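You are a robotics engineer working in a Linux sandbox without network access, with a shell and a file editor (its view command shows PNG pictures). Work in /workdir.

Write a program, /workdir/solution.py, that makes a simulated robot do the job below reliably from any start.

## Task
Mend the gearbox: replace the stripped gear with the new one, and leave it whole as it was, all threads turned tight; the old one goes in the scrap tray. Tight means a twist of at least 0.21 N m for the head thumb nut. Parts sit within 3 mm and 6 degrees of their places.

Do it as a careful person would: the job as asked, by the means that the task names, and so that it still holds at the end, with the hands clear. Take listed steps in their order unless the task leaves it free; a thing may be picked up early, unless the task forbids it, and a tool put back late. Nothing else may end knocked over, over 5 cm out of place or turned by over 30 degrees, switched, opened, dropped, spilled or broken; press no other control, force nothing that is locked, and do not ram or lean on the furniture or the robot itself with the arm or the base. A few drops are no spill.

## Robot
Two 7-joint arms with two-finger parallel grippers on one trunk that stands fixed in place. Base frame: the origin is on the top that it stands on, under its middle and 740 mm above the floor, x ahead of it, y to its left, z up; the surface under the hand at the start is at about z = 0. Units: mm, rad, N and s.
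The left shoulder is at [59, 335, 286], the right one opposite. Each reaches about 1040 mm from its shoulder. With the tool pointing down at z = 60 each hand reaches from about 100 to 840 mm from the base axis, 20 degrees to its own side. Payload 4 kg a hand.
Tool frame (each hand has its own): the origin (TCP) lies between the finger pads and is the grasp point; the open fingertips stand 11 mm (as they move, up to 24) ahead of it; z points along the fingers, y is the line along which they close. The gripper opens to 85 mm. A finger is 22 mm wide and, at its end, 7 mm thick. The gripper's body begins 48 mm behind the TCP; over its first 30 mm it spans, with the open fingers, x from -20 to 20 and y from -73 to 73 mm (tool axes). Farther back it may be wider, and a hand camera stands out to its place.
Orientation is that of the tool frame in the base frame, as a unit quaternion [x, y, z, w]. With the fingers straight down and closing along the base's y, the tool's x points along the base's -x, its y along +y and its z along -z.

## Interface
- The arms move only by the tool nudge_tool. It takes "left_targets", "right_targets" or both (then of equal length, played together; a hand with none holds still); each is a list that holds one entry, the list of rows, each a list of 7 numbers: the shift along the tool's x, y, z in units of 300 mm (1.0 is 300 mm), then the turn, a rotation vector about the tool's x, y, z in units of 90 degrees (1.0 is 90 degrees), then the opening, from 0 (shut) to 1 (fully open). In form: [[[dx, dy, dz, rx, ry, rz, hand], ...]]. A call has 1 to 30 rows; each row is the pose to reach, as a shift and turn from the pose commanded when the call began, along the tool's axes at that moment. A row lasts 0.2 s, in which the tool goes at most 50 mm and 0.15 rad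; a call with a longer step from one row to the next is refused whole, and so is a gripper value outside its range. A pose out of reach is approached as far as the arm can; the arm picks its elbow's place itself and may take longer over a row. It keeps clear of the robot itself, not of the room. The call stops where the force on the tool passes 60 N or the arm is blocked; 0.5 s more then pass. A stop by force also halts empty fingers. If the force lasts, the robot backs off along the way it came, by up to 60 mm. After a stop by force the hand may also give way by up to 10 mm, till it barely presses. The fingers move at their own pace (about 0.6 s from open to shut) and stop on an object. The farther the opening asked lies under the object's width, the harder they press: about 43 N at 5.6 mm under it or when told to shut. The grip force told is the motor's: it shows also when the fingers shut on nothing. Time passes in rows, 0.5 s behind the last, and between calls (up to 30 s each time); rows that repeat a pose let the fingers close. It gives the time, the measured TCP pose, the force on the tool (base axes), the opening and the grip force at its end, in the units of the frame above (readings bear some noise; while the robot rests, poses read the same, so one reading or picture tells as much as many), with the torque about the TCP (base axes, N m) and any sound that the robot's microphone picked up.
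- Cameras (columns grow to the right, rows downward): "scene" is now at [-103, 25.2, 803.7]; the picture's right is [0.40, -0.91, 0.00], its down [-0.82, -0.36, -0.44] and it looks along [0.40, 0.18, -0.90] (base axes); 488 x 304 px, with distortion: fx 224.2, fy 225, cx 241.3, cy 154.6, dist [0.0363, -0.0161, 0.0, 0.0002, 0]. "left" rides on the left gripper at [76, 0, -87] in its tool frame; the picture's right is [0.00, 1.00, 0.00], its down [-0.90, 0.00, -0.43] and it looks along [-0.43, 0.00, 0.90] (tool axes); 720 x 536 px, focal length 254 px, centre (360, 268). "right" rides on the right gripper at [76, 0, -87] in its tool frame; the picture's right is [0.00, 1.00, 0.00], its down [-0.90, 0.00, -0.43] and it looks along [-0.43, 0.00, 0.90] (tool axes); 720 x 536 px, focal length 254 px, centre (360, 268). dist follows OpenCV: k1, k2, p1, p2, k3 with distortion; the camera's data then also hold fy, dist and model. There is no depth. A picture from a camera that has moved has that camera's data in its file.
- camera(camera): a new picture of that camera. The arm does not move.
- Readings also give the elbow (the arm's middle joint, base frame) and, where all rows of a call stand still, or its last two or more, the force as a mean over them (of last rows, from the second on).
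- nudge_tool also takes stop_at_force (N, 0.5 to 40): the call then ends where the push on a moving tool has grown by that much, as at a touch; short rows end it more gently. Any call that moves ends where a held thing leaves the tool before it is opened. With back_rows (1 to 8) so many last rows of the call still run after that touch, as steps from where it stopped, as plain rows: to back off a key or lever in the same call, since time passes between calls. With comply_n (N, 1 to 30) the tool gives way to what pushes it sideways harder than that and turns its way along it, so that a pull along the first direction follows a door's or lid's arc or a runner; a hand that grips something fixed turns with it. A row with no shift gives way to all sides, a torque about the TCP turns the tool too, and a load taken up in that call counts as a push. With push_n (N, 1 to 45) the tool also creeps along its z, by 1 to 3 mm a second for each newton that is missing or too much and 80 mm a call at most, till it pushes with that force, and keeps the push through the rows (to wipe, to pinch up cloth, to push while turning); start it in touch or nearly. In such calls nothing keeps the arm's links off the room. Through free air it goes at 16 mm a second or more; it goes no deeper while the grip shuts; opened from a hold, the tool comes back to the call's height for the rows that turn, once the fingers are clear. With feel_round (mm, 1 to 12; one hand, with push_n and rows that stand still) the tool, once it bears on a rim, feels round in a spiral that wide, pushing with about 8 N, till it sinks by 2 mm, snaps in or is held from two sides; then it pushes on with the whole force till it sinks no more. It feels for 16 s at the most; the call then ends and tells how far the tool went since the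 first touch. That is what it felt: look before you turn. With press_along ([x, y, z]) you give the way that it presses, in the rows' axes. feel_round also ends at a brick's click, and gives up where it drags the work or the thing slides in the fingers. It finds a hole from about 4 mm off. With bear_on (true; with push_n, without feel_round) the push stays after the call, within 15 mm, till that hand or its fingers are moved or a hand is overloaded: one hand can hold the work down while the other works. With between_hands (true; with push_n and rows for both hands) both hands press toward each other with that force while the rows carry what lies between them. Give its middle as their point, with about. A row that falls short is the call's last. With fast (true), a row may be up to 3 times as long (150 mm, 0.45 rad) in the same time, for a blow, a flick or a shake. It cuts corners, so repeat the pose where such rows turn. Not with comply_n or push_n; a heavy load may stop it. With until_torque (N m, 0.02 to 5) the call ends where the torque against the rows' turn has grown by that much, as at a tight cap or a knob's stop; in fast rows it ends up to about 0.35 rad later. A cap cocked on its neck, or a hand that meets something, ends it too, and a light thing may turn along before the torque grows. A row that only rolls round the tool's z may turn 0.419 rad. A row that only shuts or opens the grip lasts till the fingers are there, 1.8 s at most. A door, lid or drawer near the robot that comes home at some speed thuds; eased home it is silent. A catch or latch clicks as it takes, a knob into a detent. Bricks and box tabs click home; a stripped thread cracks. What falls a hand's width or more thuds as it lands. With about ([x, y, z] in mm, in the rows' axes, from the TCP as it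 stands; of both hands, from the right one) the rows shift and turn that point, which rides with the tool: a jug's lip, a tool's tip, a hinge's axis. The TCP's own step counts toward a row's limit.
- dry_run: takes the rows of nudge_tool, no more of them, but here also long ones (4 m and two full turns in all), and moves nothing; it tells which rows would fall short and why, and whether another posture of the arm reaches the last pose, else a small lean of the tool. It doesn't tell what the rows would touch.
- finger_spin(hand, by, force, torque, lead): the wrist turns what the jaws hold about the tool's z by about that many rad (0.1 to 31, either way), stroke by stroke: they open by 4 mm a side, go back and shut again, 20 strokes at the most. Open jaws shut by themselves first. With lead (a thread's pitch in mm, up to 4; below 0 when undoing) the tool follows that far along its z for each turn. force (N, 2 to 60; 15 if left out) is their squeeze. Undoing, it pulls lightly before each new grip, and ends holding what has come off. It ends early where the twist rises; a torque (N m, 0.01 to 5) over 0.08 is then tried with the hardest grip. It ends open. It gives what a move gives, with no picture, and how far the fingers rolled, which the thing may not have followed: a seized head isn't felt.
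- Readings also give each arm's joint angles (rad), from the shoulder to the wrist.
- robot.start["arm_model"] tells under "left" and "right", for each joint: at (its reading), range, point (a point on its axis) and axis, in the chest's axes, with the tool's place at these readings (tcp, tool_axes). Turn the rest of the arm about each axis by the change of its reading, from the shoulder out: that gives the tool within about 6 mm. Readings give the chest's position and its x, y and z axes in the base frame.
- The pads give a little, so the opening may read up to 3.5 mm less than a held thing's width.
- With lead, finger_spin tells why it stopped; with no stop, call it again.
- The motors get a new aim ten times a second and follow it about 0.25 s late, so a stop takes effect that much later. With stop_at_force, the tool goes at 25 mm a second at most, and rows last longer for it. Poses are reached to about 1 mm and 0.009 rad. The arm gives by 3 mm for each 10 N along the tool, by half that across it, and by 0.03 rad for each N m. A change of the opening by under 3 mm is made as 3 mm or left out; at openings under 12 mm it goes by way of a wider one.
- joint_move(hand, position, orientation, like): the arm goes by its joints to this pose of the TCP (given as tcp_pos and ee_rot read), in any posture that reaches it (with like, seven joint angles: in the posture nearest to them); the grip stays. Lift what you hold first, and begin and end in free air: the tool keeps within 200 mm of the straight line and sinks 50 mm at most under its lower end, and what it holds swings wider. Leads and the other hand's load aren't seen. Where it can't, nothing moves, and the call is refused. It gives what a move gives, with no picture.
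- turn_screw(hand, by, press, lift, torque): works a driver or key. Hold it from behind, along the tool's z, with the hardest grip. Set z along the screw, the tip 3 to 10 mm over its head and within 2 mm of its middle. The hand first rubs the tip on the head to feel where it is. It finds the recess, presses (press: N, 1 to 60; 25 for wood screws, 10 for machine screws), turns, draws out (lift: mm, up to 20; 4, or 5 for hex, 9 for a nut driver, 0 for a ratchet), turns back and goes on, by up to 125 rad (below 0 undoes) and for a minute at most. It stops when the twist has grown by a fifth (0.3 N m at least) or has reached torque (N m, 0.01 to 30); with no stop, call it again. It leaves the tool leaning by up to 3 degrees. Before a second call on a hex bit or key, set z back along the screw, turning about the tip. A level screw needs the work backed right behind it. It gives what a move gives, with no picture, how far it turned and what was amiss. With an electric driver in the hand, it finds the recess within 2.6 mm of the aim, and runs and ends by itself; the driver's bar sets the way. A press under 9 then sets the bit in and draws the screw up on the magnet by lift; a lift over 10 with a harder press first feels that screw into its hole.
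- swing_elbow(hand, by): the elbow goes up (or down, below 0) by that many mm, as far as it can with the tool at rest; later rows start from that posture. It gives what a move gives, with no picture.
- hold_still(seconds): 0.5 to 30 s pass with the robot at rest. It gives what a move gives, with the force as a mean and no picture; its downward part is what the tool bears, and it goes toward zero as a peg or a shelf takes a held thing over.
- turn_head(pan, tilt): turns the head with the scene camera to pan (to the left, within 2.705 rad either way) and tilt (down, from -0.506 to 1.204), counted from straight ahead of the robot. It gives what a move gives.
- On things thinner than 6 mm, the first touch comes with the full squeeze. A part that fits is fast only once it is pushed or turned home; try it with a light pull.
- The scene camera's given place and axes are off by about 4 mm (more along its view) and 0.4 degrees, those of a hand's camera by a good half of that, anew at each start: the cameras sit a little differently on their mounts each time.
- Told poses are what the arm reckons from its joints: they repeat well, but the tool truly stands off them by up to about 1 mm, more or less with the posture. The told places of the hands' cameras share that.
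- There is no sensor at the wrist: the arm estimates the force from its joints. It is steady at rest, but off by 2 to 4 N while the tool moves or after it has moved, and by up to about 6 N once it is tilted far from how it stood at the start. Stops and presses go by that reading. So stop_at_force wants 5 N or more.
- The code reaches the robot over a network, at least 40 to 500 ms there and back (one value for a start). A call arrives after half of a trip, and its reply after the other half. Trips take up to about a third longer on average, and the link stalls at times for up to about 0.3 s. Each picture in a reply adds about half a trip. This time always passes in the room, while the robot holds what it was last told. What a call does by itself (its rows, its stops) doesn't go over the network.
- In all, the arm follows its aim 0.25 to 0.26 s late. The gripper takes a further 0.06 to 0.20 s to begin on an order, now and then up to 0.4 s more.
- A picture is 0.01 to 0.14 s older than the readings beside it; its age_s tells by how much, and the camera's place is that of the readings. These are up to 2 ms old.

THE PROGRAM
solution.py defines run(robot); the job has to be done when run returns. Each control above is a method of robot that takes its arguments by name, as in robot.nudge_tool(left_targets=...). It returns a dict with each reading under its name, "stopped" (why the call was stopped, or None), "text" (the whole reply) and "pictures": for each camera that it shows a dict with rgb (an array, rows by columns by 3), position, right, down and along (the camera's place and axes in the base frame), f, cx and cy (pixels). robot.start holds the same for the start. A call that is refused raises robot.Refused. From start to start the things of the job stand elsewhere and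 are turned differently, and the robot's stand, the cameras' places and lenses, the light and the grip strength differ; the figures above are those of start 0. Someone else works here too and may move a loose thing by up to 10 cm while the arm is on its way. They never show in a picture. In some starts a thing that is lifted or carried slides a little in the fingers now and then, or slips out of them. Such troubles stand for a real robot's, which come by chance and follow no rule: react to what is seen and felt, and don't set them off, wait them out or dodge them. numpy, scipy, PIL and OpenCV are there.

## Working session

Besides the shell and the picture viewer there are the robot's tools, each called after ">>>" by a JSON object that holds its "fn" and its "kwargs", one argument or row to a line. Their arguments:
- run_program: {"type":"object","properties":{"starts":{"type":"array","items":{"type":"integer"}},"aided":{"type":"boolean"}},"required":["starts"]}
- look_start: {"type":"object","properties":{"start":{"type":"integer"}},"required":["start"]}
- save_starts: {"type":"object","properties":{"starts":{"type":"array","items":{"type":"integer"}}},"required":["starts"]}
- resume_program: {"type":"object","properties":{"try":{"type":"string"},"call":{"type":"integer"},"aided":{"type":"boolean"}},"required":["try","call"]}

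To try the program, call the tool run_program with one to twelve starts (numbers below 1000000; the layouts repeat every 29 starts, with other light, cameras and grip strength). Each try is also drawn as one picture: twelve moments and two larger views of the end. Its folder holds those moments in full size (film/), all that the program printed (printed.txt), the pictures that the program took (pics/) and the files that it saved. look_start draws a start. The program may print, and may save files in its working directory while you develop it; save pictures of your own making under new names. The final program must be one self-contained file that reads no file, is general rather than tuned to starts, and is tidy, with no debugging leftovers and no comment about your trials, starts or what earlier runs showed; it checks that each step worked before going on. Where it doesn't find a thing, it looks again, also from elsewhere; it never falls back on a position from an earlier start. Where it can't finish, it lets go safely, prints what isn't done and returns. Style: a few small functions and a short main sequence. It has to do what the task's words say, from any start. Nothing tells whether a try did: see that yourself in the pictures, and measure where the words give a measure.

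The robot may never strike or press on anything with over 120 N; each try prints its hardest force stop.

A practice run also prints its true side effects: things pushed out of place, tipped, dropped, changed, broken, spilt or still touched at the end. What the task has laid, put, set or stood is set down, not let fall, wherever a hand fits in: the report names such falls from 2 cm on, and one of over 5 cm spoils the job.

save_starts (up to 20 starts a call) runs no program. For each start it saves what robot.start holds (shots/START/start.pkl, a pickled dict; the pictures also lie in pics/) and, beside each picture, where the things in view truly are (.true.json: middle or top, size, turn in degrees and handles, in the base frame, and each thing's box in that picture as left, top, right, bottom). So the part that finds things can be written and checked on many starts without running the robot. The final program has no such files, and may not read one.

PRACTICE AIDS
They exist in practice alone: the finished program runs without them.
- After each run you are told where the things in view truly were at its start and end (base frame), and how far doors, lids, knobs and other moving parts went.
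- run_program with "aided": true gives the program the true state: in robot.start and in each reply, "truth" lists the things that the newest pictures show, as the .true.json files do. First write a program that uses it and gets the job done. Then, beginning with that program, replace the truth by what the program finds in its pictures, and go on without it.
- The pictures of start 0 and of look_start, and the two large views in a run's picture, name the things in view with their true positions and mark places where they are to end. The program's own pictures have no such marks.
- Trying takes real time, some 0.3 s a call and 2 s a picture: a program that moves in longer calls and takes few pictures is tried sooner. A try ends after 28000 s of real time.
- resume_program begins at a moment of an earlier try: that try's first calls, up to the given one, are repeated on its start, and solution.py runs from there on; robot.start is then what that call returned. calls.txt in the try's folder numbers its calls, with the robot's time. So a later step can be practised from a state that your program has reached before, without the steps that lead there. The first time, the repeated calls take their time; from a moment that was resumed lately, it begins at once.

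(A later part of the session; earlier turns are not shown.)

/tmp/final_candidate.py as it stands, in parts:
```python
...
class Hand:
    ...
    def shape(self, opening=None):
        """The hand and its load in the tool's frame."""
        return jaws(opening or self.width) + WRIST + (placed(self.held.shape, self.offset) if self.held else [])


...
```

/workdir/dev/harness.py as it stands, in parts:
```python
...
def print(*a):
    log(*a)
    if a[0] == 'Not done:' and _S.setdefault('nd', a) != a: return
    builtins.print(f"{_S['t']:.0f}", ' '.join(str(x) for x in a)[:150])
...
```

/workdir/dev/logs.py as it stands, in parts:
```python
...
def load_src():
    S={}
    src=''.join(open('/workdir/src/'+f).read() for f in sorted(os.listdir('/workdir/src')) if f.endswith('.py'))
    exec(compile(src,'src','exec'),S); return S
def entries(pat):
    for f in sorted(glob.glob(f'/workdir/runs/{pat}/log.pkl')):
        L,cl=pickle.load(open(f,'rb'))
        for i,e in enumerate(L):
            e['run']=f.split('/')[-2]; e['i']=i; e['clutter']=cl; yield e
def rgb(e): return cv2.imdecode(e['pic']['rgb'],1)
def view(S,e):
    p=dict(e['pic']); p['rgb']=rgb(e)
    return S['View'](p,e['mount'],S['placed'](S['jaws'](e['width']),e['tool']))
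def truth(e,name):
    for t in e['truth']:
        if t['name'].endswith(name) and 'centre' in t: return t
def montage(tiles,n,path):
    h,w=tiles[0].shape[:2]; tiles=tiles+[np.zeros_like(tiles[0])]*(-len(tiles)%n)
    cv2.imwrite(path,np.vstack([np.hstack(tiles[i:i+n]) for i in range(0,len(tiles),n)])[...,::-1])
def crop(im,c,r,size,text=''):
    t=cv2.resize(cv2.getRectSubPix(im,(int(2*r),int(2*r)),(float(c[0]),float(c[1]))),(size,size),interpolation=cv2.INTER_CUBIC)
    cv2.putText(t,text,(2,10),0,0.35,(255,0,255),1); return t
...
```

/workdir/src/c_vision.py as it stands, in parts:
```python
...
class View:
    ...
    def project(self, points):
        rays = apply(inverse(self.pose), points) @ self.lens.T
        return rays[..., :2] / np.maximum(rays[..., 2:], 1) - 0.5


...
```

```bash
cd /workdir; cat > dev/gaps.sh <<'EOF'
#!/bin/sh
cd /workdir; for d in runs/$1*; do [ -f $d/verbose.txt ] && { echo -n "$(basename $d) "; awk '/^ *[0-9.]+ FIT/{f=1; printf "|%s ", $3} /^ *[0-9.]+ (LAY_ASIDE|SCRAP|LET_GO)/{f=0} /^ *[0-9.]+ SLIDE_ON/{f=1} f && /lower ->/{printf "%s ", $4} END {print ""}' $d/verbose.txt; }; done | cut -c1-200
EOF
chmod +x dev/gaps.sh; dev/gaps.sh 042; for d in runs/042*; do awk '/SCREW_ON/{f=1} f && / held /' $d/verbose.txt | cut -c1-170; done; echo; grep -E "swash" runs/042_start117/verbose.txt | cut -c1-170; echo; awk '/FIT swash/{f=1} f' runs/042_start112/verbose.txt | grep -E "see |held|spin|rolled" | cut -c1-230
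```

```text
042_start110 |new -1.1 |bearing -0.7 |shaft -1.4 |swash -1.1 |rotor -1.2 |thumb 1.1 
042_start111 |new -0.3 |bearing 0.6 |shaft 1.1 |swash 0.8 |rotor -0.7 |thumb 1.9 
042_start112 |new -0.6 |bearing -0.2 |shaft -0.5 |swash -0.8 |rotor -1.6 |thumb 2.1 
042_start113 |new 0.4 |bearing 0.3 |shaft -0.4 |swash 0.1 |rotor -0.7 |thumb 2.3 
042_start114 |new -0.8 |bearing 0.1 |shaft -1.2 |swash -0.4 |rotor -1.1 |thumb 2.2 
042_start115 |new 0.0 |bearing -0.3 |shaft -0.2 |swash -0.7 |rotor -1.4 |thumb 1.9 
042_start116 |new 0.2 |bearing -0.1 |shaft -0.2 |swash -0.2 |rotor -1.9 |thumb 2.9 
042_start117 |new 0.6 |bearing 0.9 |shaft 0.4 |swash |swash 0.4 |rotor 0.4 |thumb 2.3 
 606.1     held [ 0.3  0.2  1.   0.  -0.  -0. ] true [265.0, -140.0, 157.0] 87.0 tilt 1 ERR [ 0.7 -0.4  1.1] 0.0
 563.7     held [-0.7  0.2  4.  -0.   0.  -0. ] true [315.0, -88.0, 158.0] 114.0 tilt 1 ERR [-0.5 -0.2  2.8] -0.0
 598.5     held [-0.1 -0.2  2.3  0.  -0.  -0. ] true [264.0, -89.0, 157.0] 41.0 tilt 0 ERR [-0.1 -1.2  2. ] -0.0
 599.6     held [-1.3 -0.4  2.9  0.   0.  -0. ] true [264.0, -139.0, 157.0] 75.0 tilt 0 ERR [0.5 0.  2.1] 0.0
 577.9     held [-0.5 -0.6  2.5 -0.   0.  -0. ] true [315.0, -91.0, 157.0] 112.0 tilt 0 ERR [ 0.1 -0.6  2.2] -0.0
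 626.7     held [0.5 0.7 1.8 0.  0.  0. ] true [314.0, -89.0, 157.0] 114.0 tilt 0 ERR [ 1.3 -1.3  1.8] 0.0
 622.8     held [0.6 0.4 3.  0.  0.  0. ] true [316.0, -89.0, 157.0] 114.0 tilt 1 ERR [-0.3 -1.8  2.7] -0.0
 610.3     held [-0.5  0.2  3.5 -0.  -0.   0. ] true [264.0, -140.0, 157.0] 23.0 tilt 1 ERR [-0.2  0.8  3.2] -0.0

 299.9 LAY_ASIDE swash plate
 299.9 TAKE swash plate
 306.5    see swash plate True [ 264.6 -139.3   82. ] y-90.3 t0 true [260.0, -140.0, 91.0] -90.0 tilt 0 ERR [-0.4  0.7  0. ] -0.3
 325.3    see swash plate True [ 120.3 -139.1    0. ] y-150.8 t0 true [118.0, -135.0, 9.0] -150.0 tilt 0 ERR [-0.1  0.3  0. ] -0.8
 496.0 FIT swash plate
 496.0 TAKE swash plate
 501.4    see swash plate True [ 120.5 -139.     0. ] y-151.1 t0 true [118.0, -135.0, 9.0] -150.0 tilt 0 ERR [0.1 0.4 0. ] -1.1
 506.2 SLIDE_ON swash plate
 508.5 Setback: the swash plate slipped out of the fingers
 521.1 FIT swash plate
 521.1 TAKE swash plate
 521.1 SEARCH swash plate
 541.0    study #32 0.93 swash plate [ 169.7 -136.1] [ 169.5 -136.9    0. ] y56.3 t0 true [165.0, -140.0, 9.0] -64.0 tilt 0 ERR [8.7 0.3 0. ] 0.3 21s
 552.5    see swash plate True [ 169.6 -136.7    0. ] y55.7 t0 true [165.0, -140.0, 9.0] -64.0 tilt 0 ERR [8.7 0.5 0. ] -0.3
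 559.6 SLIDE_ON swash plate
 573.4    see swash plate True [ 264.6 -139.3   82. ] y149.5 t0 true [268.0, -144.0, 91.0] 30.0 tilt 0 ERR [-0.8  9.   0. ] -0.5

 539.0    see swash plate True [ 168.  -235.2    0. ] y-90.3 t0 true [164.0, -234.0, 9.0] -91.0 tilt 0 ERR [-1.  -1.2  0. ] 0.7
 548.6     held [ 0.7  0.1 -0.3  0.  -0.  -0.2] true [259.0, -90.0, 160.0] -90.0 tilt 1 ERR [-0.4 -0.4 -0.8] 0.1
 557.9    see swash plate True [264.4 -90.4  82. ] y-89.9 t0 true [260.0, -90.0, 91.0] -90.0 tilt 0 ERR [-0.6 -0.4  0. ] 0.1
 563.6    see rotor head True [ 264.4 -250.8    0. ] y-59.7 t0 true [265.0, -250.0, 15.0] -60.0 tilt 0 ERR [-0.6 -0.8 -0. ] 0.3
 573.5     held [ 0.4 -0.6 -1.6 -0.   0.   1. ] true [264.0, -90.0, 165.0] -88.0 tilt 0 ERR [-0.3 -0.3 -1.5] -0.6
 582.3    see rotor head True [264.4 -90.4 100. ] y-89.7 t0 true [265.0, -90.0, 115.0] -90.0 tilt 0 ERR [-0.6 -0.4  0. ] 0.3
 588.6    see thumb nut True [ 151.7 -155.2    0. ] y0.2 t0 true [153.0, -155.0, 7.0] -4.0 tilt 0 ERR [-1.3 -0.2 -0.5] -0.0
 598.5     held [-0.1 -0.2  2.3  0.  -0.  -0. ] true [264.0, -89.0, 157.0] 41.0 tilt 0 ERR [-0.1 -1.2  2. ] -0.0
 605.1    see thumb nut True [264.4 -90.4 136. ] y45.3 t0 true [265.0, -90.0, 142.0] 41.0 tilt 0 ERR [-0.6 -0.4  0.5] -0.0
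 609.2    see thumb nut True [264.4 -90.4 136. ] y45.3 t0 true [265.0, -90.0, 142.0] 41.0 tilt 0 ERR [-0.6 -0.4  0.5] -0.0
 676.1       . l [264.9 -89.6 159.9] h-90 p1 w47.7 F [-0.8, -1.5, -1.4] q [ 0.5  0.8 -1.1  1.6  0.8  1.2  2.9] ['fingers rolled: 15.708', 'strokes: 6']
 736.1       . l [265.  -90.2 158.8] h-90 p1 w47.7 F [0.7, -0.4, -0.6] q [ 0.5  0.8 -1.2  1.6  0.8  1.2  2.9] ['fingers rolled: 12.566', 'strokes: 5']
 799.5       . l [264.8 -90.1 158.1] h75 p1 w46.7 F [0.2, 0.2, -2.0] q [ 0.8  0.6 -0.5  1.7  0.3  1.   0.5] ['fingers rolled: 9.634', 'strokes: 6', 'stopped: the twist at the wrist rose to the torque asked for']
 811.5       . l [265.1 -89.6 157.9] h72 p1 w44.8 F [-0.1, -1.4, -0.2] q [ 0.8  0.6 -0.5  1.7  0.3  1.   0.5] ['fingers rolled: 0.017', 'strokes: 2', 'stopped: the twist at the wrist rose to the torque asked for']
 823.1       . l [265.1 -89.6 157.8] h72 p1 w44.8 F [-0.7, 0.2, -1.8] q [ 0.8  0.6 -0.5  1.7  0.3  1.   0.5] ['fingers rolled: 0.0', 'strokes: 2', 'stopped: the twist at the wrist rose to the torque asked for']
 834.6       . l [265.  -89.7 157.7] h72 p1 w44.8 F [-0.3, -2.0, -0.8] q [ 0.8  0.6 -0.5  1.7  0.3  1.   0.5] ['fingers rolled: 0.0', 'strokes: 2', 'stopped: the twist at the wrist rose to the torque asked for']
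```

```bash
cd /workdir; for d in runs/042*; do echo $d; awk '/SCREW_ON/{f=1} f' $d/verbose.txt | grep -B1 -E "rolled" | cut -c1-190 | sed 's/q \[[^]]*\]//; s/stopped: the twist at the wrist//' | head -4; done; cat dev/strip.py; ls runs/042_start112/film
```

```text
runs/042_start110
 621.2       . l [ 266.  -139.8  161.5] h90 p0 w44.0 F [1.2, -0.3, 2.3]  
 685.2       . l [ 265.2 -140.3  160.9] h-90 p0 w47.6 F [1.3, -0.2, 2.1]  ['fingers rolled: 15.708', 'strokes: 6']
 744.7       . l [ 265.3 -140.1  159. ] h-90 p1 w47.6 F [0.6, -0.1, 1.0]  ['fingers rolled: 12.566', 'strokes: 5']
 808.5       . l [ 265.1 -139.8  157.1] h68 p1 w47.6 F [0.4, 0.3, 0.7]  ['fingers rolled: 9.652', 'strokes: 6', ' rose to
runs/042_start111
 575.7       . l [315.1 -89.5 161.7] h90 p0 w41.6 F [-0.5, 1.4, -1.5]  
 638.1       . l [315.2 -89.7 160. ] h-80 p1 w44.8 F [0.4, 1.1, -0.8]  ['fingers rolled: 15.533', 'strokes: 6']
 709.4       . l [315.5 -89.8 157.6] h-80 p1 w44.8 F [2.8, 1.1, -1.8]  ['fingers rolled: 15.708', 'strokes: 6']
 758.4       . l [315.3 -89.6 155.8] h64 p1 w44.8 F [-1.2, 2.4, 0.2]  ['fingers rolled: 6.51', 'strokes: 5', ' rose to th
runs/042_start112
 612.5       . l [263.8 -90.4 161.7] h90 p0 w43.5 F [0.5, -0.3, -0.4]  
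 676.1       . l [264.9 -89.6 159.9] h-90 p1 w47.7 F [-0.8, -1.5, -1.4]  ['fingers rolled: 15.708', 'strokes: 6']
 736.1       . l [265.  -90.2 158.8] h-90 p1 w47.7 F [0.7, -0.4, -0.6]  ['fingers rolled: 12.566', 'strokes: 5']
 799.5       . l [264.8 -90.1 158.1] h75 p1 w46.7 F [0.2, 0.2, -2.0]  ['fingers rolled: 9.634', 'strokes: 6', ' rose to t
runs/042_start113
 614.4       . l [ 265.4 -139.8  161.6] h90 p0 w41.5 F [-0.8, 0.1, 0.7]  
 677.2       . l [ 265.5 -139.9  159.6] h-90 p1 w44.9 F [0.4, -0.3, 0.6]  ['fingers rolled: 15.708', 'strokes: 6']
 748.8       . l [ 265.6 -139.5  157.2] h-90 p1 w44.9 F [0.3, 0.1, 1.1]  ['fingers rolled: 15.708', 'strokes: 6']
 797.3       . l [ 265.2 -140.   156.1] h71 p0 w44.9 F [0.1, -0.5, 1.6]  ['fingers rolled: 6.51', 'strokes: 5', ' rose to
runs/042_start114
 590.9       . l [315.2 -90.1 160.8] h90 p0 w41.6 F [-1.4, 1.1, -0.3]  
 653.1       . l [315.  -90.3 159.6] h-79 p1 w44.8 F [-1.5, 2.0, 1.1]  ['fingers rolled: 15.533', 'strokes: 6']
 725.9       . l [315.  -90.1 157.9] h-79 p1 w44.8 F [-1.1, 1.5, 0.9]  ['fingers rolled: 15.708', 'strokes: 6']
 775.2       . l [315.  -89.6 157.4] h62 p1 w44.8 F [-0.7, 1.8, -1.1]  ['fingers rolled: 6.51', 'strokes: 5', ' rose to t
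runs/042_start115
 642.5       . l [315.4 -91.2 162.1] h90 p0 w41.6 F [0.5, -1.0, 1.1]  
 705.1       . l [315.6 -90.  158.6] h-80 p1 w44.4 F [1.1, 0.2, 0.3]  ['fingers rolled: 15.533', 'strokes: 6']
 776.8       . l [315.8 -90.  155.9] h-80 p0 w44.4 F [0.6, -1.1, -0.4]  ['fingers rolled: 15.708', 'strokes: 6']
 826.1       . l [315.8 -90.1 153.8] h62 p0 w44.4 F [0.7, -2.8, 0.7]  ['fingers rolled: 6.51', 'strokes: 5', ' rose to th
runs/042_start116
 639.1       . l [315.  -90.4 161.1] h91 p0 w41.6 F [-0.1, 0.9, 1.2]  
 702.0       . l [315.  -89.8 158.9] h-79 p0 w44.8 F [-0.4, -0.5, -0.7]  ['fingers rolled: 15.533', 'strokes: 6']
 773.9       . l [315.1 -90.2 157.2] h-80 p1 w44.8 F [0.5, 0.8, -0.3]  ['fingers rolled: 15.708', 'strokes: 6']
 823.0       . l [315.2 -90.  156.9] h65 p0 w44.8 F [0.4, 0.6, -1.3]  ['fingers rolled: 6.528', 'strokes: 5', ' rose to t
runs/042_start117
 622.0       . l [ 264.7 -139.7  161.4] h90 p0 w41.6 F [2.8, 1.7, 1.5]  
 684.8       . l [ 264.6 -140.2  159.4] h-91 p1 w44.8 F [1.5, -0.2, 1.9]  ['fingers rolled: 15.708', 'strokes: 6']
 757.9       . l [ 264.9 -140.   157.8] h-91 p1 w44.8 F [0.9, 1.5, 1.0]  ['fingers rolled: 15.708', 'strokes: 6']
 806.6       . l [ 264.6 -139.5  157.4] h64 p1 w44.8 F [0.3, -0.7, 1.1]  ['fingers rolled: 6.51', 'strokes: 5', ' rose to
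import sys,glob,cv2,numpy as np
run,t0,t1=sys.argv[1],float(sys.argv[2]),float(sys.argv[3])
calls={int(l.split()[0]):float(l.split()[1]) for l in open(f'/workdir/runs/{run}/calls.txt') if l[0].isdigit()}
cams=[int(l.split()[0]) for l in open(f'/workdir/runs/{run}/calls.txt') if l.strip().endswith('camera')]
pics=[p for p in sorted(glob.glob(f'/workdir/runs/{run}/pics/*_left.png')) if not p.split('/')[-1].startswith('000')]
tiles=[]
for c,p in zip(cams,pics):
    if t0<=calls[c]<=t1:
        im=cv2.resize(cv2.imread(p),(400,298),interpolation=cv2.INTER_AREA); cv2.putText(im,f"{p.split('/')[-1][:3]} call {c} {calls[c]:.0f}s",(4,16),0,0.55,(255,0,255),2); tiles.append(im)
print(len(cams),len(pics),len(tiles)); tiles=tiles[:12]; tiles+=[tiles[0]*0]*(-len(tiles)%4)
cv2.imwrite('/tmp/strip.png',np.vstack([np.hstack(tiles[i:i+4]) for i in range(0,len(tiles),4)]))
00_0s.png
01_25s.png
02_40s.png
03_116s.png
04_274s.png
05_327s.png
06_364s.png
07_434s.png
08_512s.png
09_598s.png
10_736s.png
11_845s.png
```

```bash
cd /workdir; ls runs/040_start100/pics | tail -4; ls runs/042_start112 ; ls runs/042_start112/pics | tail -3; tail -3 runs/042_start112/printed.txt; cat dev/logs.py; tail -25 runs/042_start112/verbose.txt | cut -c1-140
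```

```text
226_left.json
226_left.png
230_left.json
230_left.png
calls.txt
film
film.png
log.pkl
pics
printed.txt
solution.py
verbose.txt
231_left.png
235_left.json
235_left.png
845 The gearbox is mended.
import pickle,glob,numpy as np,cv2,sys,os
def load_src():
    S={}
    src=''.join(open('/workdir/src/'+f).read() for f in sorted(os.listdir('/workdir/src')) if f.endswith('.py'))
    exec(compile(src,'src','exec'),S); return S
def entries(pat):
    for f in sorted(glob.glob(f'/workdir/runs/{pat}/log.pkl')):
        L,cl=pickle.load(open(f,'rb'))
        for i,e in enumerate(L):
            e['run']=f.split('/')[-2]; e['i']=i; e['clutter']=cl; yield e
def rgb(e): return cv2.imdecode(e['pic']['rgb'],1)
def view(S,e):
    p=dict(e['pic']); p['rgb']=rgb(e)
    return S['View'](p,e['mount'],S['placed'](S['jaws'](e['width']),e['tool']))
def truth(e,name):
    for t in e['truth']:
        if t['name'].endswith(name) and 'centre' in t: return t
def montage(tiles,n,path):
    h,w=tiles[0].shape[:2]; tiles=tiles+[np.zeros_like(tiles[0])]*(-len(tiles)%n)
    cv2.imwrite(path,np.vstack([np.hstack(tiles[i:i+n]) for i in range(0,len(tiles),n)])[...,::-1])
def crop(im,c,r,size,text=''):
    t=cv2.resize(cv2.getRectSubPix(im,(int(2*r),int(2*r)),(float(c[0]),float(c[1]))),(size,size),interpolation=cv2.INTER_CUBIC)
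    cv2.putText(t,text,(2,10),0,0.35,(255,0,255),1); return t
HT = {'new gear': 23, 'stripped gear': 23, 'bearing block': 12, 'swash plate': 18, 'rotor head': 30, 'shaft collar': 14, 'thumb nut': 13, 'scrap tray': 26}
def things(S):
    return {t.name:t for t in [S['make_gear']('stripped gear','tan'),S['make_gear']('new gear','green'),*S['make_stack'](),S['Thing']('scrap tray',S['TRAY'],90)]}
def true_pose(S,e,name):
    t=truth(e,name)
    if t is None or t['tilt']>3: return None
    return S['shift'](*t['centre'])@S['turn'](z=t['yaw'])@S['shift'](0,5*(name=='swash plate'),-HT[name]/2)
def bench_at(S,e):
    class H0:
        held=None
        def look(self): return view(S,e)
    b=S['Bench'].__new__(S['Bench']); b.hand=H0(); T=things(S); b.old,b.new,b.tray=T['stripped gear'],T['new gear'],T['scrap tray']
    b.stack=[T[n] for n in ('bearing block','shaft collar','swash plate','rotor head','thumb nut')]; b.built=[b.old,*b.stack]
    b.gearbox=T['gearbox']=S['Thing']('gearbox',S['PLATE'],360); b.clutter=e['clutter']
    for n,t in T.items():
        p,t.lost=e['state'][n]; t.pose=None if p is None else p.copy()
    if e['held']: b.hand.held=T[e['held']]
    return b,T
 605.1     track #38 0.98 [264.5 -91.1 140.4] y45.3 t0
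 605.1    see thumb nut True [264.4 -90.4 136. ] y45.3 t0 true [265.0, -90.0, 142.0] 41.0 tilt 0 ERR [-0.6 -0.4  0.5] -0.0
 605.1    grip 1 lean 0
 606.9       . l [264.9 -84.4 183.4] h90 p30 w43.5 F [0.3, -0.1, -1.1] q [ 0.4  0.4 -0.6  2.1 -0.3  0.3  0.8] 
 609.2       . l [264.  -90.4 179. ] h90 p0 w43.5 F [0.8, -0.8, -1.0] q [ 1.   0.5 -0.2  1.6  0.1  1.   0.3] 
 609.2     settle [-0.4  0.6  0.7 -0.   0.1  0. ] err [-0.6  0.7  0.9 -0.1 -0.1  0.1]
 609.2     track #39 0.99 [264.5 -88.5 132.9] y45.3 t0
 609.2    see thumb nut True [264.4 -90.4 136. ] y45.3 t0 true [265.0, -90.0, 142.0] 41.0 tilt 0 ERR [-0.6 -0.4  0.5] -0.0
 610.8       . l [264.  -90.2 178.3] h90 p0 w43.5 F [0.7, 1.4, -1.3] q [ 1.   0.5 -0.2  1.6  0.1  1.   0.3] 
 612.5       . l [263.8 -90.4 161.7] h90 p0 w43.5 F [0.5, -0.3, -0.4] q [ 1.   0.5 -0.2  1.7  0.2  1.   0.3] 
 676.1       . l [264.9 -89.6 159.9] h-90 p1 w47.7 F [-0.8, -1.5, -1.4] q [ 0.5  0.8 -1.1  1.6  0.8  1.2  2.9] ['fingers rolled: 15.708', 's
 736.1       . l [265.  -90.2 158.8] h-90 p1 w47.7 F [0.7, -0.4, -0.6] q [ 0.5  0.8 -1.2  1.6  0.8  1.2  2.9] ['fingers rolled: 12.566', 'st
 799.5       . l [264.8 -90.1 158.1] h75 p1 w46.7 F [0.2, 0.2, -2.0] q [ 0.8  0.6 -0.5  1.7  0.3  1.   0.5] ['fingers rolled: 9.634', 'strok
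 811.5       . l [265.1 -89.6 157.9] h72 p1 w44.8 F [-0.1, -1.4, -0.2] q [ 0.8  0.6 -0.5  1.7  0.3  1.   0.5] ['fingers rolled: 0.017', 'str
 823.1       . l [265.1 -89.6 157.8] h72 p1 w44.8 F [-0.7, 0.2, -1.8] q [ 0.8  0.6 -0.5  1.7  0.3  1.   0.5] ['fingers rolled: 0.0', 'stroke
 834.6       . l [265.  -89.7 157.7] h72 p1 w44.8 F [-0.3, -2.0, -0.8] q [ 0.8  0.6 -0.5  1.7  0.3  1.   0.5] ['fingers rolled: 0.0', 'strok
 835.8       . l [265.1 -89.7 157.6] h72 p1 w57.0 F [-0.3, -1.9, -0.8] q [ 0.8  0.6 -0.5  1.7  0.3  1.   0.5] 
 837.5       . l [264.6 -89.2 176.5] h72 p1 w57.0 F [0.1, -0.5, -1.8] q [ 0.8  0.6 -0.5  1.6  0.3  1.   0.5] 
 837.5 LET_GO
 838.7       . l [264.6 -89.2 176.5] h72 p1 w69.4 F [0.1, -0.5, -1.9] q [ 0.8  0.6 -0.5  1.6  0.3  1.   0.5] 
 840.6       . l [264.8 -89.2 300.3] h72 p1 w69.4 F [-0.1, -1.1, -1.7] q [ 0.8  0.4 -0.5  1.4  0.2  1.4  0.6] 
 843.8       . l [290. 200. 330.] h70 p28 w69.4 F [-0.2, -0.7, 0.5] q [-0.1 -0.  -0.1  1.9 -0.5  1.4  2.1] 
 845.2       . l [289.7 199.9 330.1] h70 p28 w69.4 F [0.0, -0.7, 0.0] q [-0.1 -0.  -0.1  1.9 -0.5  1.4  2.1] 
 845.2 The gearbox is mended.
 845.2 wall 821.8539907932281
```

View /workdir/runs/042_start112/film/10_736s.png

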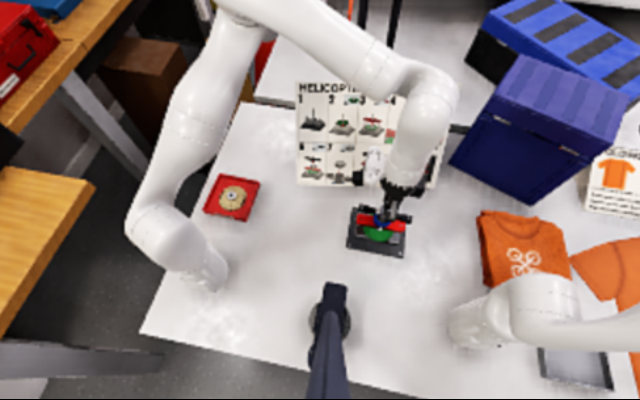

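```bash
cd /workdir; cat > /tmp/t.py <<'EOF'
import sys; sys.path.insert(0,'/workdir/dev')
from logs import *
S=load_src()
for e in entries('042_start112'):
    if e['t']>550: print(round(e['t']),[(n[:5],t and (t['yaw'],t['centre'][2])) for n in ('swash plate','rotor head','thumb nut') for t in [truth(e,n)]])
E=[e for e in entries('042*') if truth(e,'thumb nut') and e['by'].endswith(('see','slide_on'))]
held=[e for e in E if e['held']=='thumb nut']
for r in (15.6,15.8,16.0):
  for rh in (3.05,3.2):
    nut=[S['disc']('background',r+.2,0,13),*S['faces']('steel',r,13),*S['faces']('hole',rh,13)]
    out=[]
    for e in held:
        s,p=S['track'](view(S,e),nut,e['state']['thumb nut'][0],0,lift=1,exposed=0.3)
        out.append([*((p@S['shift'](z=6.5))[:3,3]-truth(e,'thumb nut')['centre']),s])
    print(r,rh,np.mean(out,0).round(2),np.std(out,0).round(2))
print([ (e['state']['thumb nut'][0][2,3]+6.5-truth(e,'thumb nut')['centre'][2]).round(1) for e in held])
tiles=[]
for e in held:
    v=view(S,e); c=v.project(np.array(truth(e,'thumb nut')['centre'])+(0,0,6.5)); tiles.append(crop(rgb(e),c,55,300))
montage(tiles,4,'/tmp/m.png')
EOF
python3 /tmp/t.py
```

```text
558 [('swash', (-90.0, 91.0)), ('rotor', (-60.0, 15.0)), ('thumb', (-4.0, 7.0))]
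564 [('swash', (-90.0, 91.0)), ('rotor', (-60.0, 15.0)), ('thumb', (-4.0, 7.0))]
574 [('swash', (-90.0, 91.0)), ('rotor', (-88.0, 165.0)), ('thumb', (-4.0, 7.0))]
582 [('swash', (-90.0, 91.0)), ('rotor', (-90.0, 115.0)), ('thumb', (-4.0, 7.0))]
589 [('swash', (-90.0, 91.0)), ('rotor', (-90.0, 115.0)), ('thumb', (-4.0, 7.0))]
598 [('swash', (-94.0, 91.0)), ('rotor', (-94.0, 115.0)), ('thumb', (41.0, 157.0))]
605 [('swash', (-94.0, 91.0)), ('rotor', (-94.0, 115.0)), ('thumb', (41.0, 142.0))]
609 [('swash', (-94.0, 91.0)), ('rotor', (-94.0, 115.0)), ('thumb', (41.0, 142.0))]
15.6 3.05 [ 0.19 -0.6   2.23  0.94] [0.55 0.79 0.61 0.02]
15.6 3.2 [ 0.15 -0.59  2.07  0.94] [0.57 0.78 0.64 0.02]
15.8 3.05 [ 0.2  -0.47  1.21  0.93] [0.55 0.78 0.62 0.02]
15.8 3.2 [ 0.17 -0.46  1.08  0.94] [0.57 0.78 0.6  0.02]
16.0 3.05 [ 0.22 -0.34  0.1   0.94] [0.54 0.77 0.59 0.02]
16.0 3.2 [ 0.2  -0.33  0.01  0.93] [0.55 0.77 0.61 0.02]
[np.float64(0.0), np.float64(-1.1), np.float64(-0.2), np.float64(-0.8), np.float64(-0.3), np.float64(0.0), np.float64(-0.3), np.float64(-0.3)]
```

View /tmp/m.png

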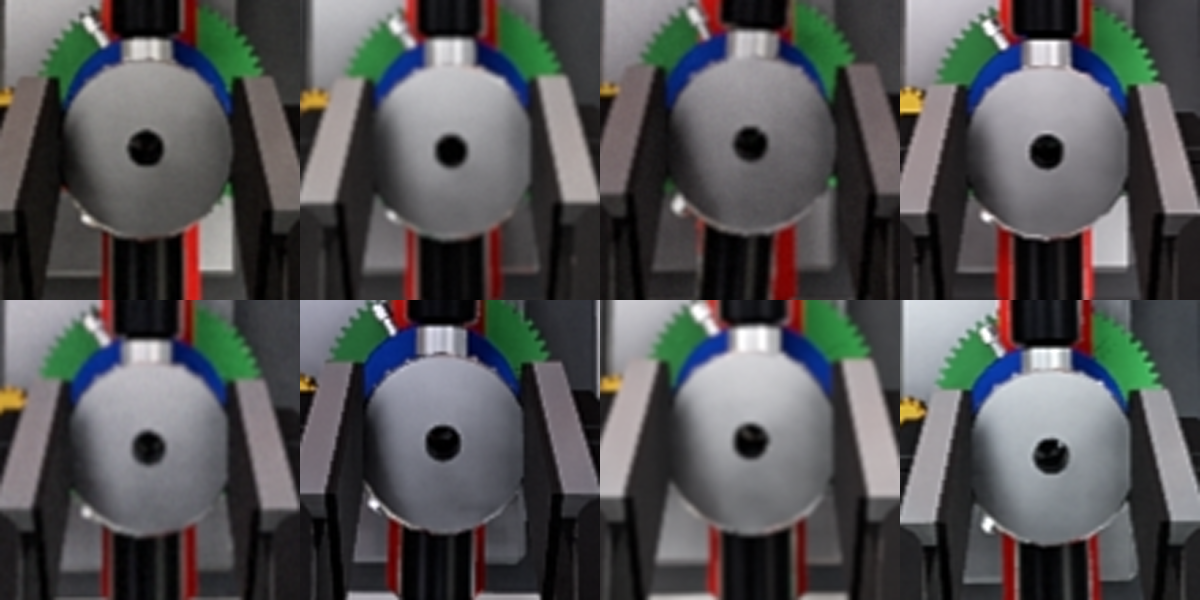

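```bash
cd /workdir; awk '$1>=582 && $1<=599' runs/042_start112/verbose.txt | cut -c1-150; cat > /tmp/t.py <<'EOF'
import sys; sys.path.insert(0,'/workdir/dev')
from logs import *
last={}
for pat in ('02[5-9]*','041*','042*'):
  for e in entries(pat):
    for n in ('bearing block','swash plate','rotor head'):
        t=truth(e,n)
        if not t: continue
        k=(e['run'],n); p=last.get(k); last[k]=(e['t'],t,e['held'])
        if p and 55<t['centre'][2]<120 and abs(p[1]['centre'][2]-t['centre'][2])<2 and abs(p[1]['yaw']-t['yaw'])>=2 and e['held']!=n and p[2]!=n: print(k,round(p[0]),round(e['t']),p[1]['yaw'],t['yaw'],p[2],e['held'])
EOF
python3 /tmp/t.py
```

```text
 582.3       . l [267.1 -84.5 161.2] h69 p30 w40.0 F [-0.3, -0.6, -1.9] q [ 0.3  0.6 -0.8  2.  -0.1  0.5  1.2] 
 582.3     settle [-0.6  0.5 -0.3 -0.  -0.   0. ] err [-0.8  0.6 -0.5  0.1 -0.1  0. ]
 582.3     track #35 0.92 [264.4 -91.   97.7] y-89.7 t0
 582.3    see rotor head True [264.4 -90.4 100. ] y-89.7 t0 true [265.0, -90.0, 115.0] -90.0 tilt 0 ERR [-0.6 -0.4  0. ] 0.3
 582.3 SCREW_ON thumb nut
 582.3 FIT thumb nut
 582.3 TAKE thumb nut
 582.3    grip 0 lean 30
 584.6       . l [267.1 -84.5 161.3] h69 p30 w43.2 F [-0.3, -0.6, -1.9] q [ 0.3  0.6 -0.8  2.  -0.1  0.5  1.2] 
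 588.6       . l [ 155.5 -149.9   64. ] h45 p30 w43.2 F [0.3, -1.2, -1.5] q [ 0.6  0.8 -0.7  1.9  0.   0.3  1.2] 
 588.6     settle [-0.3  0.2  0.3  0.   0.   0. ] err [-0.6  0.1  0.  -0.1 -0.  -0.1]
 588.6     track #36 0.73 [ 151.7 -155.2    0. ] y0.2 t0
 588.6     track #36 0.73 [ 151.7 -155.2    0. ] y0.2 t0
 588.6    see thumb nut True [ 151.7 -155.2    0. ] y0.2 t0 true [153.0, -155.0, 7.0] -4.0 tilt 0 ERR [-1.3 -0.2 -0.5] -0.0
 590.1       . l [ 155.7 -150.8   64.5] h45 p30 w43.2 F [-0.3, -0.7, -0.4] q [ 0.6  0.8 -0.7  1.9  0.   0.4  1.2] 
 592.9       . l [ 156.2 -150.9   28.2] h45 p30 w43.2 F [-0.3, -2.5, 1.2] q [ 0.6  0.9 -0.7  1.9  0.1  0.3  1.2] 
 594.7       . l [ 156.  -150.7   28.3] h45 p30 w32.0 F [0.0, -0.2, 0.4] q [ 0.6  0.9 -0.7  1.9  0.1  0.3  1.2] 
 594.7 SLIDE_ON thumb nut
 598.5       . l [264.5 -84.  178.2] h90 p30 w32.0 F [1.6, -1.2, -0.9] q [ 0.4  0.4 -0.6  2.1 -0.3  0.3  0.9] 
 598.5     settle [-0.6  0.2  0.3  0.  -0.  -0.1] err [-0.4  0.4  0.3 -0.1  0.  -0. ]
 598.5     track #37 0.94 [263.9 -90.2 152.5] y45.2 t0
 598.5     held [-0.1 -0.2  2.3  0.  -0.  -0. ] true [264.0, -89.0, 157.0] 41.0 tilt 0 ERR [-0.1 -1.2  2. ] -0.0
('025_start62', 'swash plate') 280 307 -90.0 -84.0 None None
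('025_start67', 'swash plate') 282 314 -90.0 -95.0 None None
('026_start74', 'swash plate') 46 302 -90.0 -88.0 None None
('026_start74', 'rotor head') 46 302 -90.0 -88.0 None None
('029_start64', 'swash plate') 319 350 -90.0 -93.0 None None
('029_start66', 'swash plate') 291 323 -90.0 -94.0 None None
('041_start106', 'rotor head') 675 915 -90.0 -92.0 None None
('042_start112', 'swash plate') 589 598 -90.0 -94.0 None thumb nut
('042_start112', 'rotor head') 589 598 -90.0 -94.0 None thumb nut
```

View /workdir/runs/042_start112/film/09_598s.png

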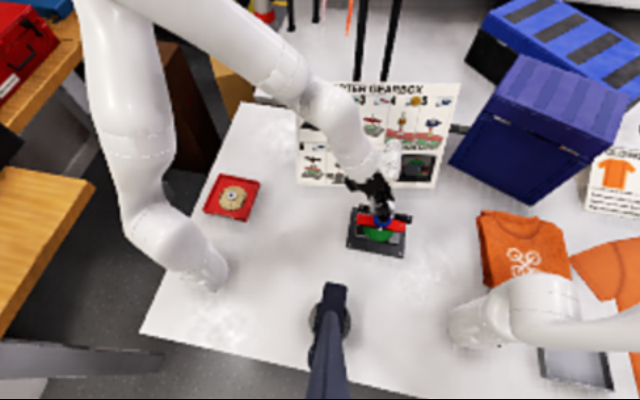

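```bash
cd /workdir; cat > /tmp/t.py <<'EOF'
import sys; sys.path.insert(0,'/workdir/dev')
from logs import *
from scipy.spatial import cKDTree
S=load_src(); sh,tu=S['shift'],S['turn']
rot=S['apply'](sh(265,-90,100)@tu(z=-90),S['cloud'](S['rotor_shape'](),2))
for z in (28,45,64,90):
    P=sh(156.2,-150.9,z)@S['tool'](45,30); loc=S['apply'](S['inverse'](P),rot)
    print(z,[round(cKDTree(S['cloud']([s],2)).query(loc)[0].min()) for s in S['jaws'](43)+S['WRIST']], 'nearest to axis',loc[np.hypot(loc[:,0],loc[:,1]).argmin()].round())
EOF
python3 /tmp/t.py; sed -n '/^1[5-6][0-9] /p' runs/042_start112/calls.txt | head -30 | cut -c1-100 >/dev/null; python3 - <<'EOF'
import cv2
im=cv2.imread('/workdir/runs/042_start112/film/11_845s.png'); print(im.shape)
im=cv2.imread('/workdir/runs/042_start112/film.png'); print(im.shape); h=im.shape[0]; cv2.imwrite('/tmp/m.png',im[int(h*.55):])
EOF
```

```text
28 [29, 120, 86, 102, 53, 2, 70] nearest to axis [ -42.  -25. -142.]
45 [17, 111, 82, 90, 42, 11, 76] nearest to axis [ -51.  -25. -127.]
64 [16, 105, 81, 79, 35, 19, 84] nearest to axis [ -59.  -28. -110.]
90 [23, 101, 81, 69, 36, 28, 94] nearest to axis [-72. -28. -88.]
(400, 640, 3)
(1000, 1280, 3)
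```

View /tmp/m.png

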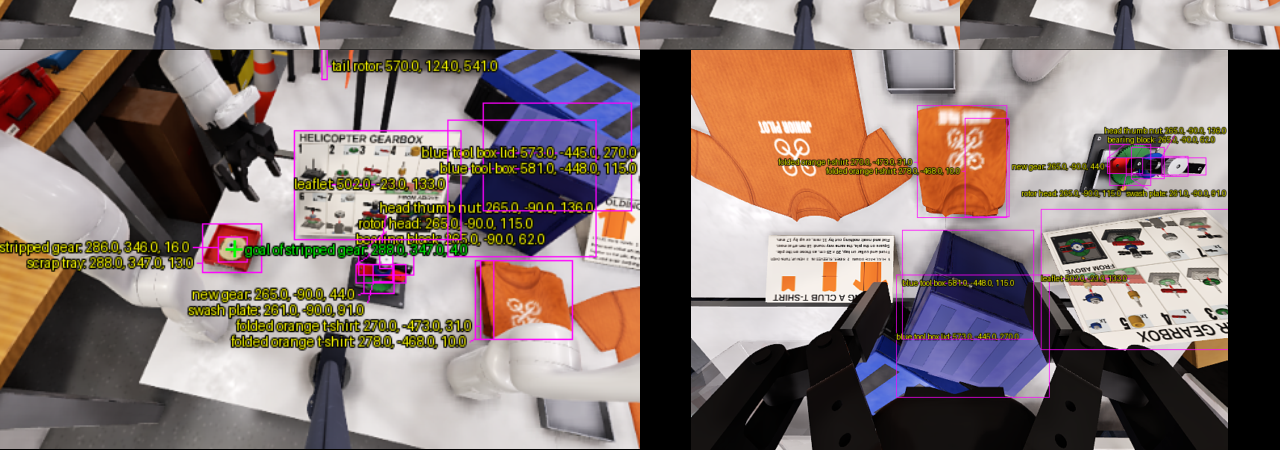

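```bash
cd /workdir; cat dev/edge3.py; cat dev/inject.py; cat dev/mock.py
```

```text
import sys; sys.path.insert(0,'/workdir/dev')
from logs import *
S=load_src(); shift,turn=S['shift'],S['turn']; tiles=[]
def rating(shown, inside, exposed):
    members = (inside[:, None] == np.unique(inside)).astype(float)
    hits, due = np.nan_to_num(shown) @ members, np.maximum(np.isfinite(shown) @ members, exposed * members.sum(0))
    overall = hits.sum(-1, keepdims=True) / (due.sum(-1, keepdims=True) + 1)
    return np.sqrt(overall[..., 0] * ((hits + 3 * overall) / (due + 3)).min(-1, initial=1))
S['rating']=rating
for e in entries('0[23][5-9]*'):
    if (e['run'],e['i']) not in (('038_start86',39),('039_start86',8),('039_start86',21),('039_start86',25),('027_start87',8),('038_start86',3)): continue
    b,T=bench_at(S,e); nut=T['thumb nut']; nut.shape=[S['disc']('steel',15.6,0,13),*S['faces']('hole',3.05,13)]
    t=truth(e,'thumb nut'); v=b.look_for(nut); nut.lost=True
    v.hide(S['placed'](S['FRAME'],b.gearbox.pose)+[s for p in b.built if p is not nut and b.on_mast(p) for s in S['placed'](p.shape,p.pose)]+S['placed'](S['TRAY'],b.tray.pose if b.tray.pose is not None else shift(0,900)))
    s,p=b.spot(v,nut,shift(*t['centre'][:2])@S['TUMBLES'][1],200)
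    best=max((S['match'](v,nut.shape,shift(*t['centre'])@turn(z=y)@turn(x=90)@shift(z=-6.5)),y) for y in range(0,180,5))
    im=rgb(e).copy(); 
    for q in v.project(S['apply'](p,S['outline'](v,nut.shape,p,2.0)[0])): cv2.circle(im,tuple(np.round(q).astype(int).tolist()),1,(255,0,255),-1)
    cv2.putText(im,f"{e['run']} {s:.2f} true {best[0]:.2f} {p[:3,3].round()}",(5,25),0,0.8,(255,0,255),2)
    tiles.append(cv2.resize(im,(480,357),interpolation=cv2.INTER_AREA))
montage(tiles,3,'/tmp/edge.png')

# ---- fault injection: lets the part go in a few of the carries
_follow = Hand.follow
N_DROPS = 3
def follow(self, path, **options):
    if 'rng' not in _S:
        _S['rng'] = np.random.default_rng(int(abs(sum(self.robot.start['left_tcp_pos'])) * 10) + int(self.robot.start['pictures']['left']['rgb'].sum()) % 1000)
        _S['plan'] = set(_S['rng'].choice(12, N_DROPS, replace=False).tolist()); _S['carry'] = -1
    if self.held and self.opening == 0 and not options and len(path) > 8 and sys._getframe(1).f_code.co_name == 'travel':
        _S['carry'] += 1
        if _S['carry'] in _S['plan']:
            moving = [k for k in range(1, len(path) - 1) if np.abs(change(path[k - 1], path[k])[:3]).max() > 2]
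            k = int(_S['rng'].choice(moving)); part = self.held; w = self.width
            first = max(0, k - 6)
            if first: _follow(self, path[:first])
            rows = self.rows(path[first:k + 2]); r = rows['left_targets'][0]
            for row in r[k - 1 - first:]: row[6] = (w + 12) / 85
            self.read(self.robot.nudge_tool(**rows)); self.pose = self.measured
            at = (path[k] @ self.offset)[:3, 3]
            self.robot.hold_still(seconds=2)
            out = None
            for cam in ('scene', 'left', 'right'):
                self.robot.camera(camera=cam)
                out = out or next((t for t in _S['truth'] if t['name'].endswith(part.name) and 'centre' in t), None)
            print('DROP', part.name, 'from', at - _S['bench'].gearbox.pose[:3, 3], '->', out and (np.array(out['centre']) - _S['bench'].gearbox.pose[:3, 3], out['tilt']))
            self.width = w
            _follow(self, [self.pose])
            return _follow(self, path[k + 2:] or [self.pose])
    return _follow(self, path, **options)
Hand.follow = follow
"""Kinematic stand-in for smoke tests only."""
import sys,os,pickle,numpy as np,cv2
from scipy.spatial.transform import Rotation
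S={}; exec(compile(open('/workdir/solution.py').read(),'solution.py','exec'),S) if (os.makedirs('/tmp/mock',exist_ok=True) or os.chdir('/tmp/mock') or 1) else 0
shift,turn,apply,inverse,placed,tilt_of,apart=(S[k] for k in 'shift turn apply inverse placed tilt_of apart'.split())
RGB=dict(background=(150,150,150),red=(190,25,20),green=(70,170,90),blue=(10,40,140),brass=(210,165,55),tan=(205,185,150),black=(18,18,20),steel=(165,167,170),hole=(40,40,40))
CAM=np.eye(4); CAM[:3]=np.array([[0,1,0],[-0.902,0,-0.4317],[-0.4317,0,0.902],[76,0,-87]]).T
class Refused(Exception): pass
class Mock:
    Refused=Refused
    def __init__(s,events=()):
        s.T=dict(left=shift(420,190,330)@S['tool'](0),right=shift(420,-190,380)@S['tool'](0)); s.w=dict(left=85.,right=85.); s.t=0; s.held={}; s.spins=0; s.events=list(events)
        s.M=shift(315,-90)@turn(z=-90); s.tray=shift(265,282)@turn(z=20)
        s.P=[S['make_gear']('stripped gear','tan'),*S['make_stack'](),S['make_gear']('new gear','green')]
        for p in s.P: p.pose=s.M@shift(z=p.seat)
        s.P[-1].pose=shift(200,80); s.P[5].seat=136
        s.start=s.reply(); s.start['pictures']={k:s.pic(k) for k in s.T}; s.start['arm_model']={k:dict(point=[[60,y,-128],[59,y,0]]) for k,y in(('left',330),('right',-330))}
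    def reply(s,text='',stopped=None):
        r=dict(text=text,stopped=stopped,clock=s.t,pictures={})
        for k,T in s.T.items():
            r.update({k+'_tcp_pos':T[:3,3].round(1).tolist(),k+'_ee_rot':Rotation.from_matrix(T[:3,:3]).as_quat().tolist(),k+'_gripper_width':s.w[k],k+'_wrist_force':[0,0,0],k+'_joint angles':[0]*6+[np.radians(S['wrap'](110-S['heading_of'](T)))]})
        return r
    def pic(s,k):
        C=s.T[k]@CAM; im=np.full((1072,1440,3),215,np.uint8); sol=placed(S['FRAME'],s.M)+placed(S['TRAY_WALLS'],s.tray)+[S['box']('black',100,200,0,1,shift(520,0)),S['box']('brass',100,100,0,20,shift(320,-470))]
        for p in s.P: sol+=[(c,v) for c,v in placed(p.shape,p.pose) if np.ptp(v[:,2])>0.01 or v[0,2]>apply(p.pose,S['cloud'](p.shape))[:,2].mean()]
        for c,v in sorted(sol,key=lambda x:round(x[1][:,2].max(),2))+placed(S['jaws'](s.w[k]),s.T[k]):
            q=apply(inverse(C),v)
            if q[:,2].max()>1: S['fill'](im,(q[:,:2]/np.maximum(q[:,2:],1)*254.2+[360,268])*2-0.5,RGB[c])
        return dict(rgb=cv2.resize(im,(720,536),interpolation=cv2.INTER_AREA),right=C[:3,0],down=C[:3,1],along=C[:3,2],position=C[:3,3],f=254.2,cx=360.,cy=268.)
    def camera(s,camera): return dict(pictures={camera:s.pic(camera.replace('scene','left'))})
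    def floor(s,p): return p.seat if apart(p.pose,s.M)<1.6 else 142 if apart(p.pose,s.M)<10 else 4 if apart(p.pose,s.tray)<30 else 0
    def low(s,p): return min(v[:,2].min() for c,v in placed(p.shape,p.pose))
    def setw(s,k,w):
        if k in s.held:
            if w<s.w[k]+1: return
            p,_=s.held.pop(k)
            if not any(q is p for q,_ in s.held.values()):
                if s.low(p)-s.floor(p)>6: print('MOCK: dropped',p.name,s.low(p))
                if tilt_of(p.pose)<80: p.pose=shift(*p.pose[:2,3],s.floor(p))@turn(z=S['yaw_of'](p.pose))
        elif w<s.w[k]:
            tip=s.T[k][:3,3]; c=[]
            for p in s.P:
                q=apply(inverse(s.T[k]),np.concatenate([v for c_,v in placed(p.shape,p.pose)]+[apply(p.pose,S['cloud'](p.shape,2))])); q=q[(abs(q[:,0])<11)&(q[:,2]<S['tip_ahead'](p.grips[0].width))&(q[:,2]>-15)&(abs(q[:,1])<s.w[k]/2+1)]
                if len(q)>5: c.append((p.pose[2,3],p,np.ptp(q[:,1])))
            if c:
                _,p,ww=max(c,key=lambda x:x[0]); ww=min((g.width for g in p.grips),key=lambda x:abs(x-ww))
                if w<ww: s.held[k]=p,inverse(s.T[k])@p.pose; s.w[k]=ww; return
        s.w[k]=w
    def nudge_tool(s,stop_at_force=None,**kw):
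        k='left' if 'left_targets' in kw else 'right'; rows=kw[k+'_targets'][0]; T0=s.T[k]; assert 1<=len(rows)<=30; last=T0
        for r in rows:
            T=T0@shift(*np.array(r[:3])*300)@turn(*np.array(r[3:6])*90); d=S['change'](last,T); last=T; s.t+=0.2
            if np.linalg.norm(d[:3])>50 or np.linalg.norm(d[3:])>8.59 or not 0<=r[6]<=1: raise AssertionError(('row',d,r))
            s.T[k]=T; s.setw(k,r[6]*85)
            if k in s.held:
                p,o=s.held[k]; p.pose=T@o; g=s.floor(p)-s.low(p)
                if g>0 and d[2]<0 and stop_at_force: s.T[k]=shift(z=g)@T; p.pose=s.T[k]@o; return s.reply('changed by as much','force')
                for e in s.events:
                    if e[0]==p.name and e[1](p,s):
                        s.events.remove(e); del s.held[k]; s.w[k]=0; p.pose=e[2](p,s); print('MOCK: slip',p.name); return s.reply('left the tool','the held thing left the tool')
        s.t+=0.5; return s.reply()
    def dry_run(s,**kw): return dict(text='every row is in reach')
    def hold_still(s,seconds): return s.reply()
    def joint_move(s,hand,position,orientation,like=None):
        s.T[hand]=shift(*position)@turn(*Rotation.from_quat(orientation).as_rotvec(degrees=True))
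        if hand in s.held: s.held[hand][0].pose=s.T[hand]@s.held[hand][1]
        return s.reply()
    def finger_spin(s,hand,by,force,lead,torque=None):
        s.spins+=1; n=s.P[5]; dz=shift(z=-2*np.sign(by)); s.T[hand]=dz@s.T[hand]; n.pose=dz@n.pose
        if s.spins%3: return s.reply('fingers rolled: 15.7')|{'fingers rolled':15.7}
        if by<0: s.setw(hand,0)
        return s.reply('fingers rolled: 6.5\n'+('it has come off its thread and is still held' if by<0 else 'rose to the torque'))|{'fingers rolled':6.5}
def drop(name,way=None,d=130):
    return name,lambda p,s:apart(p.pose,s.M)>d,lambda p,s:shift(200,-250)@turn(z=40)@(np.eye(4) if way is None else shift(z=-S['span'](p.shape,S['TUMBLES'][way])[0])@S['TUMBLES'][way])
if __name__=='__main__':
    m=Mock(eval(sys.argv[1]) if len(sys.argv)>1 else ()); S['run'](m)
    print('t',round(m.t),[(p.name[:6],S['change'](m.M@shift(z=p.seat),p.pose).round(0).tolist()) for p in m.P])
```

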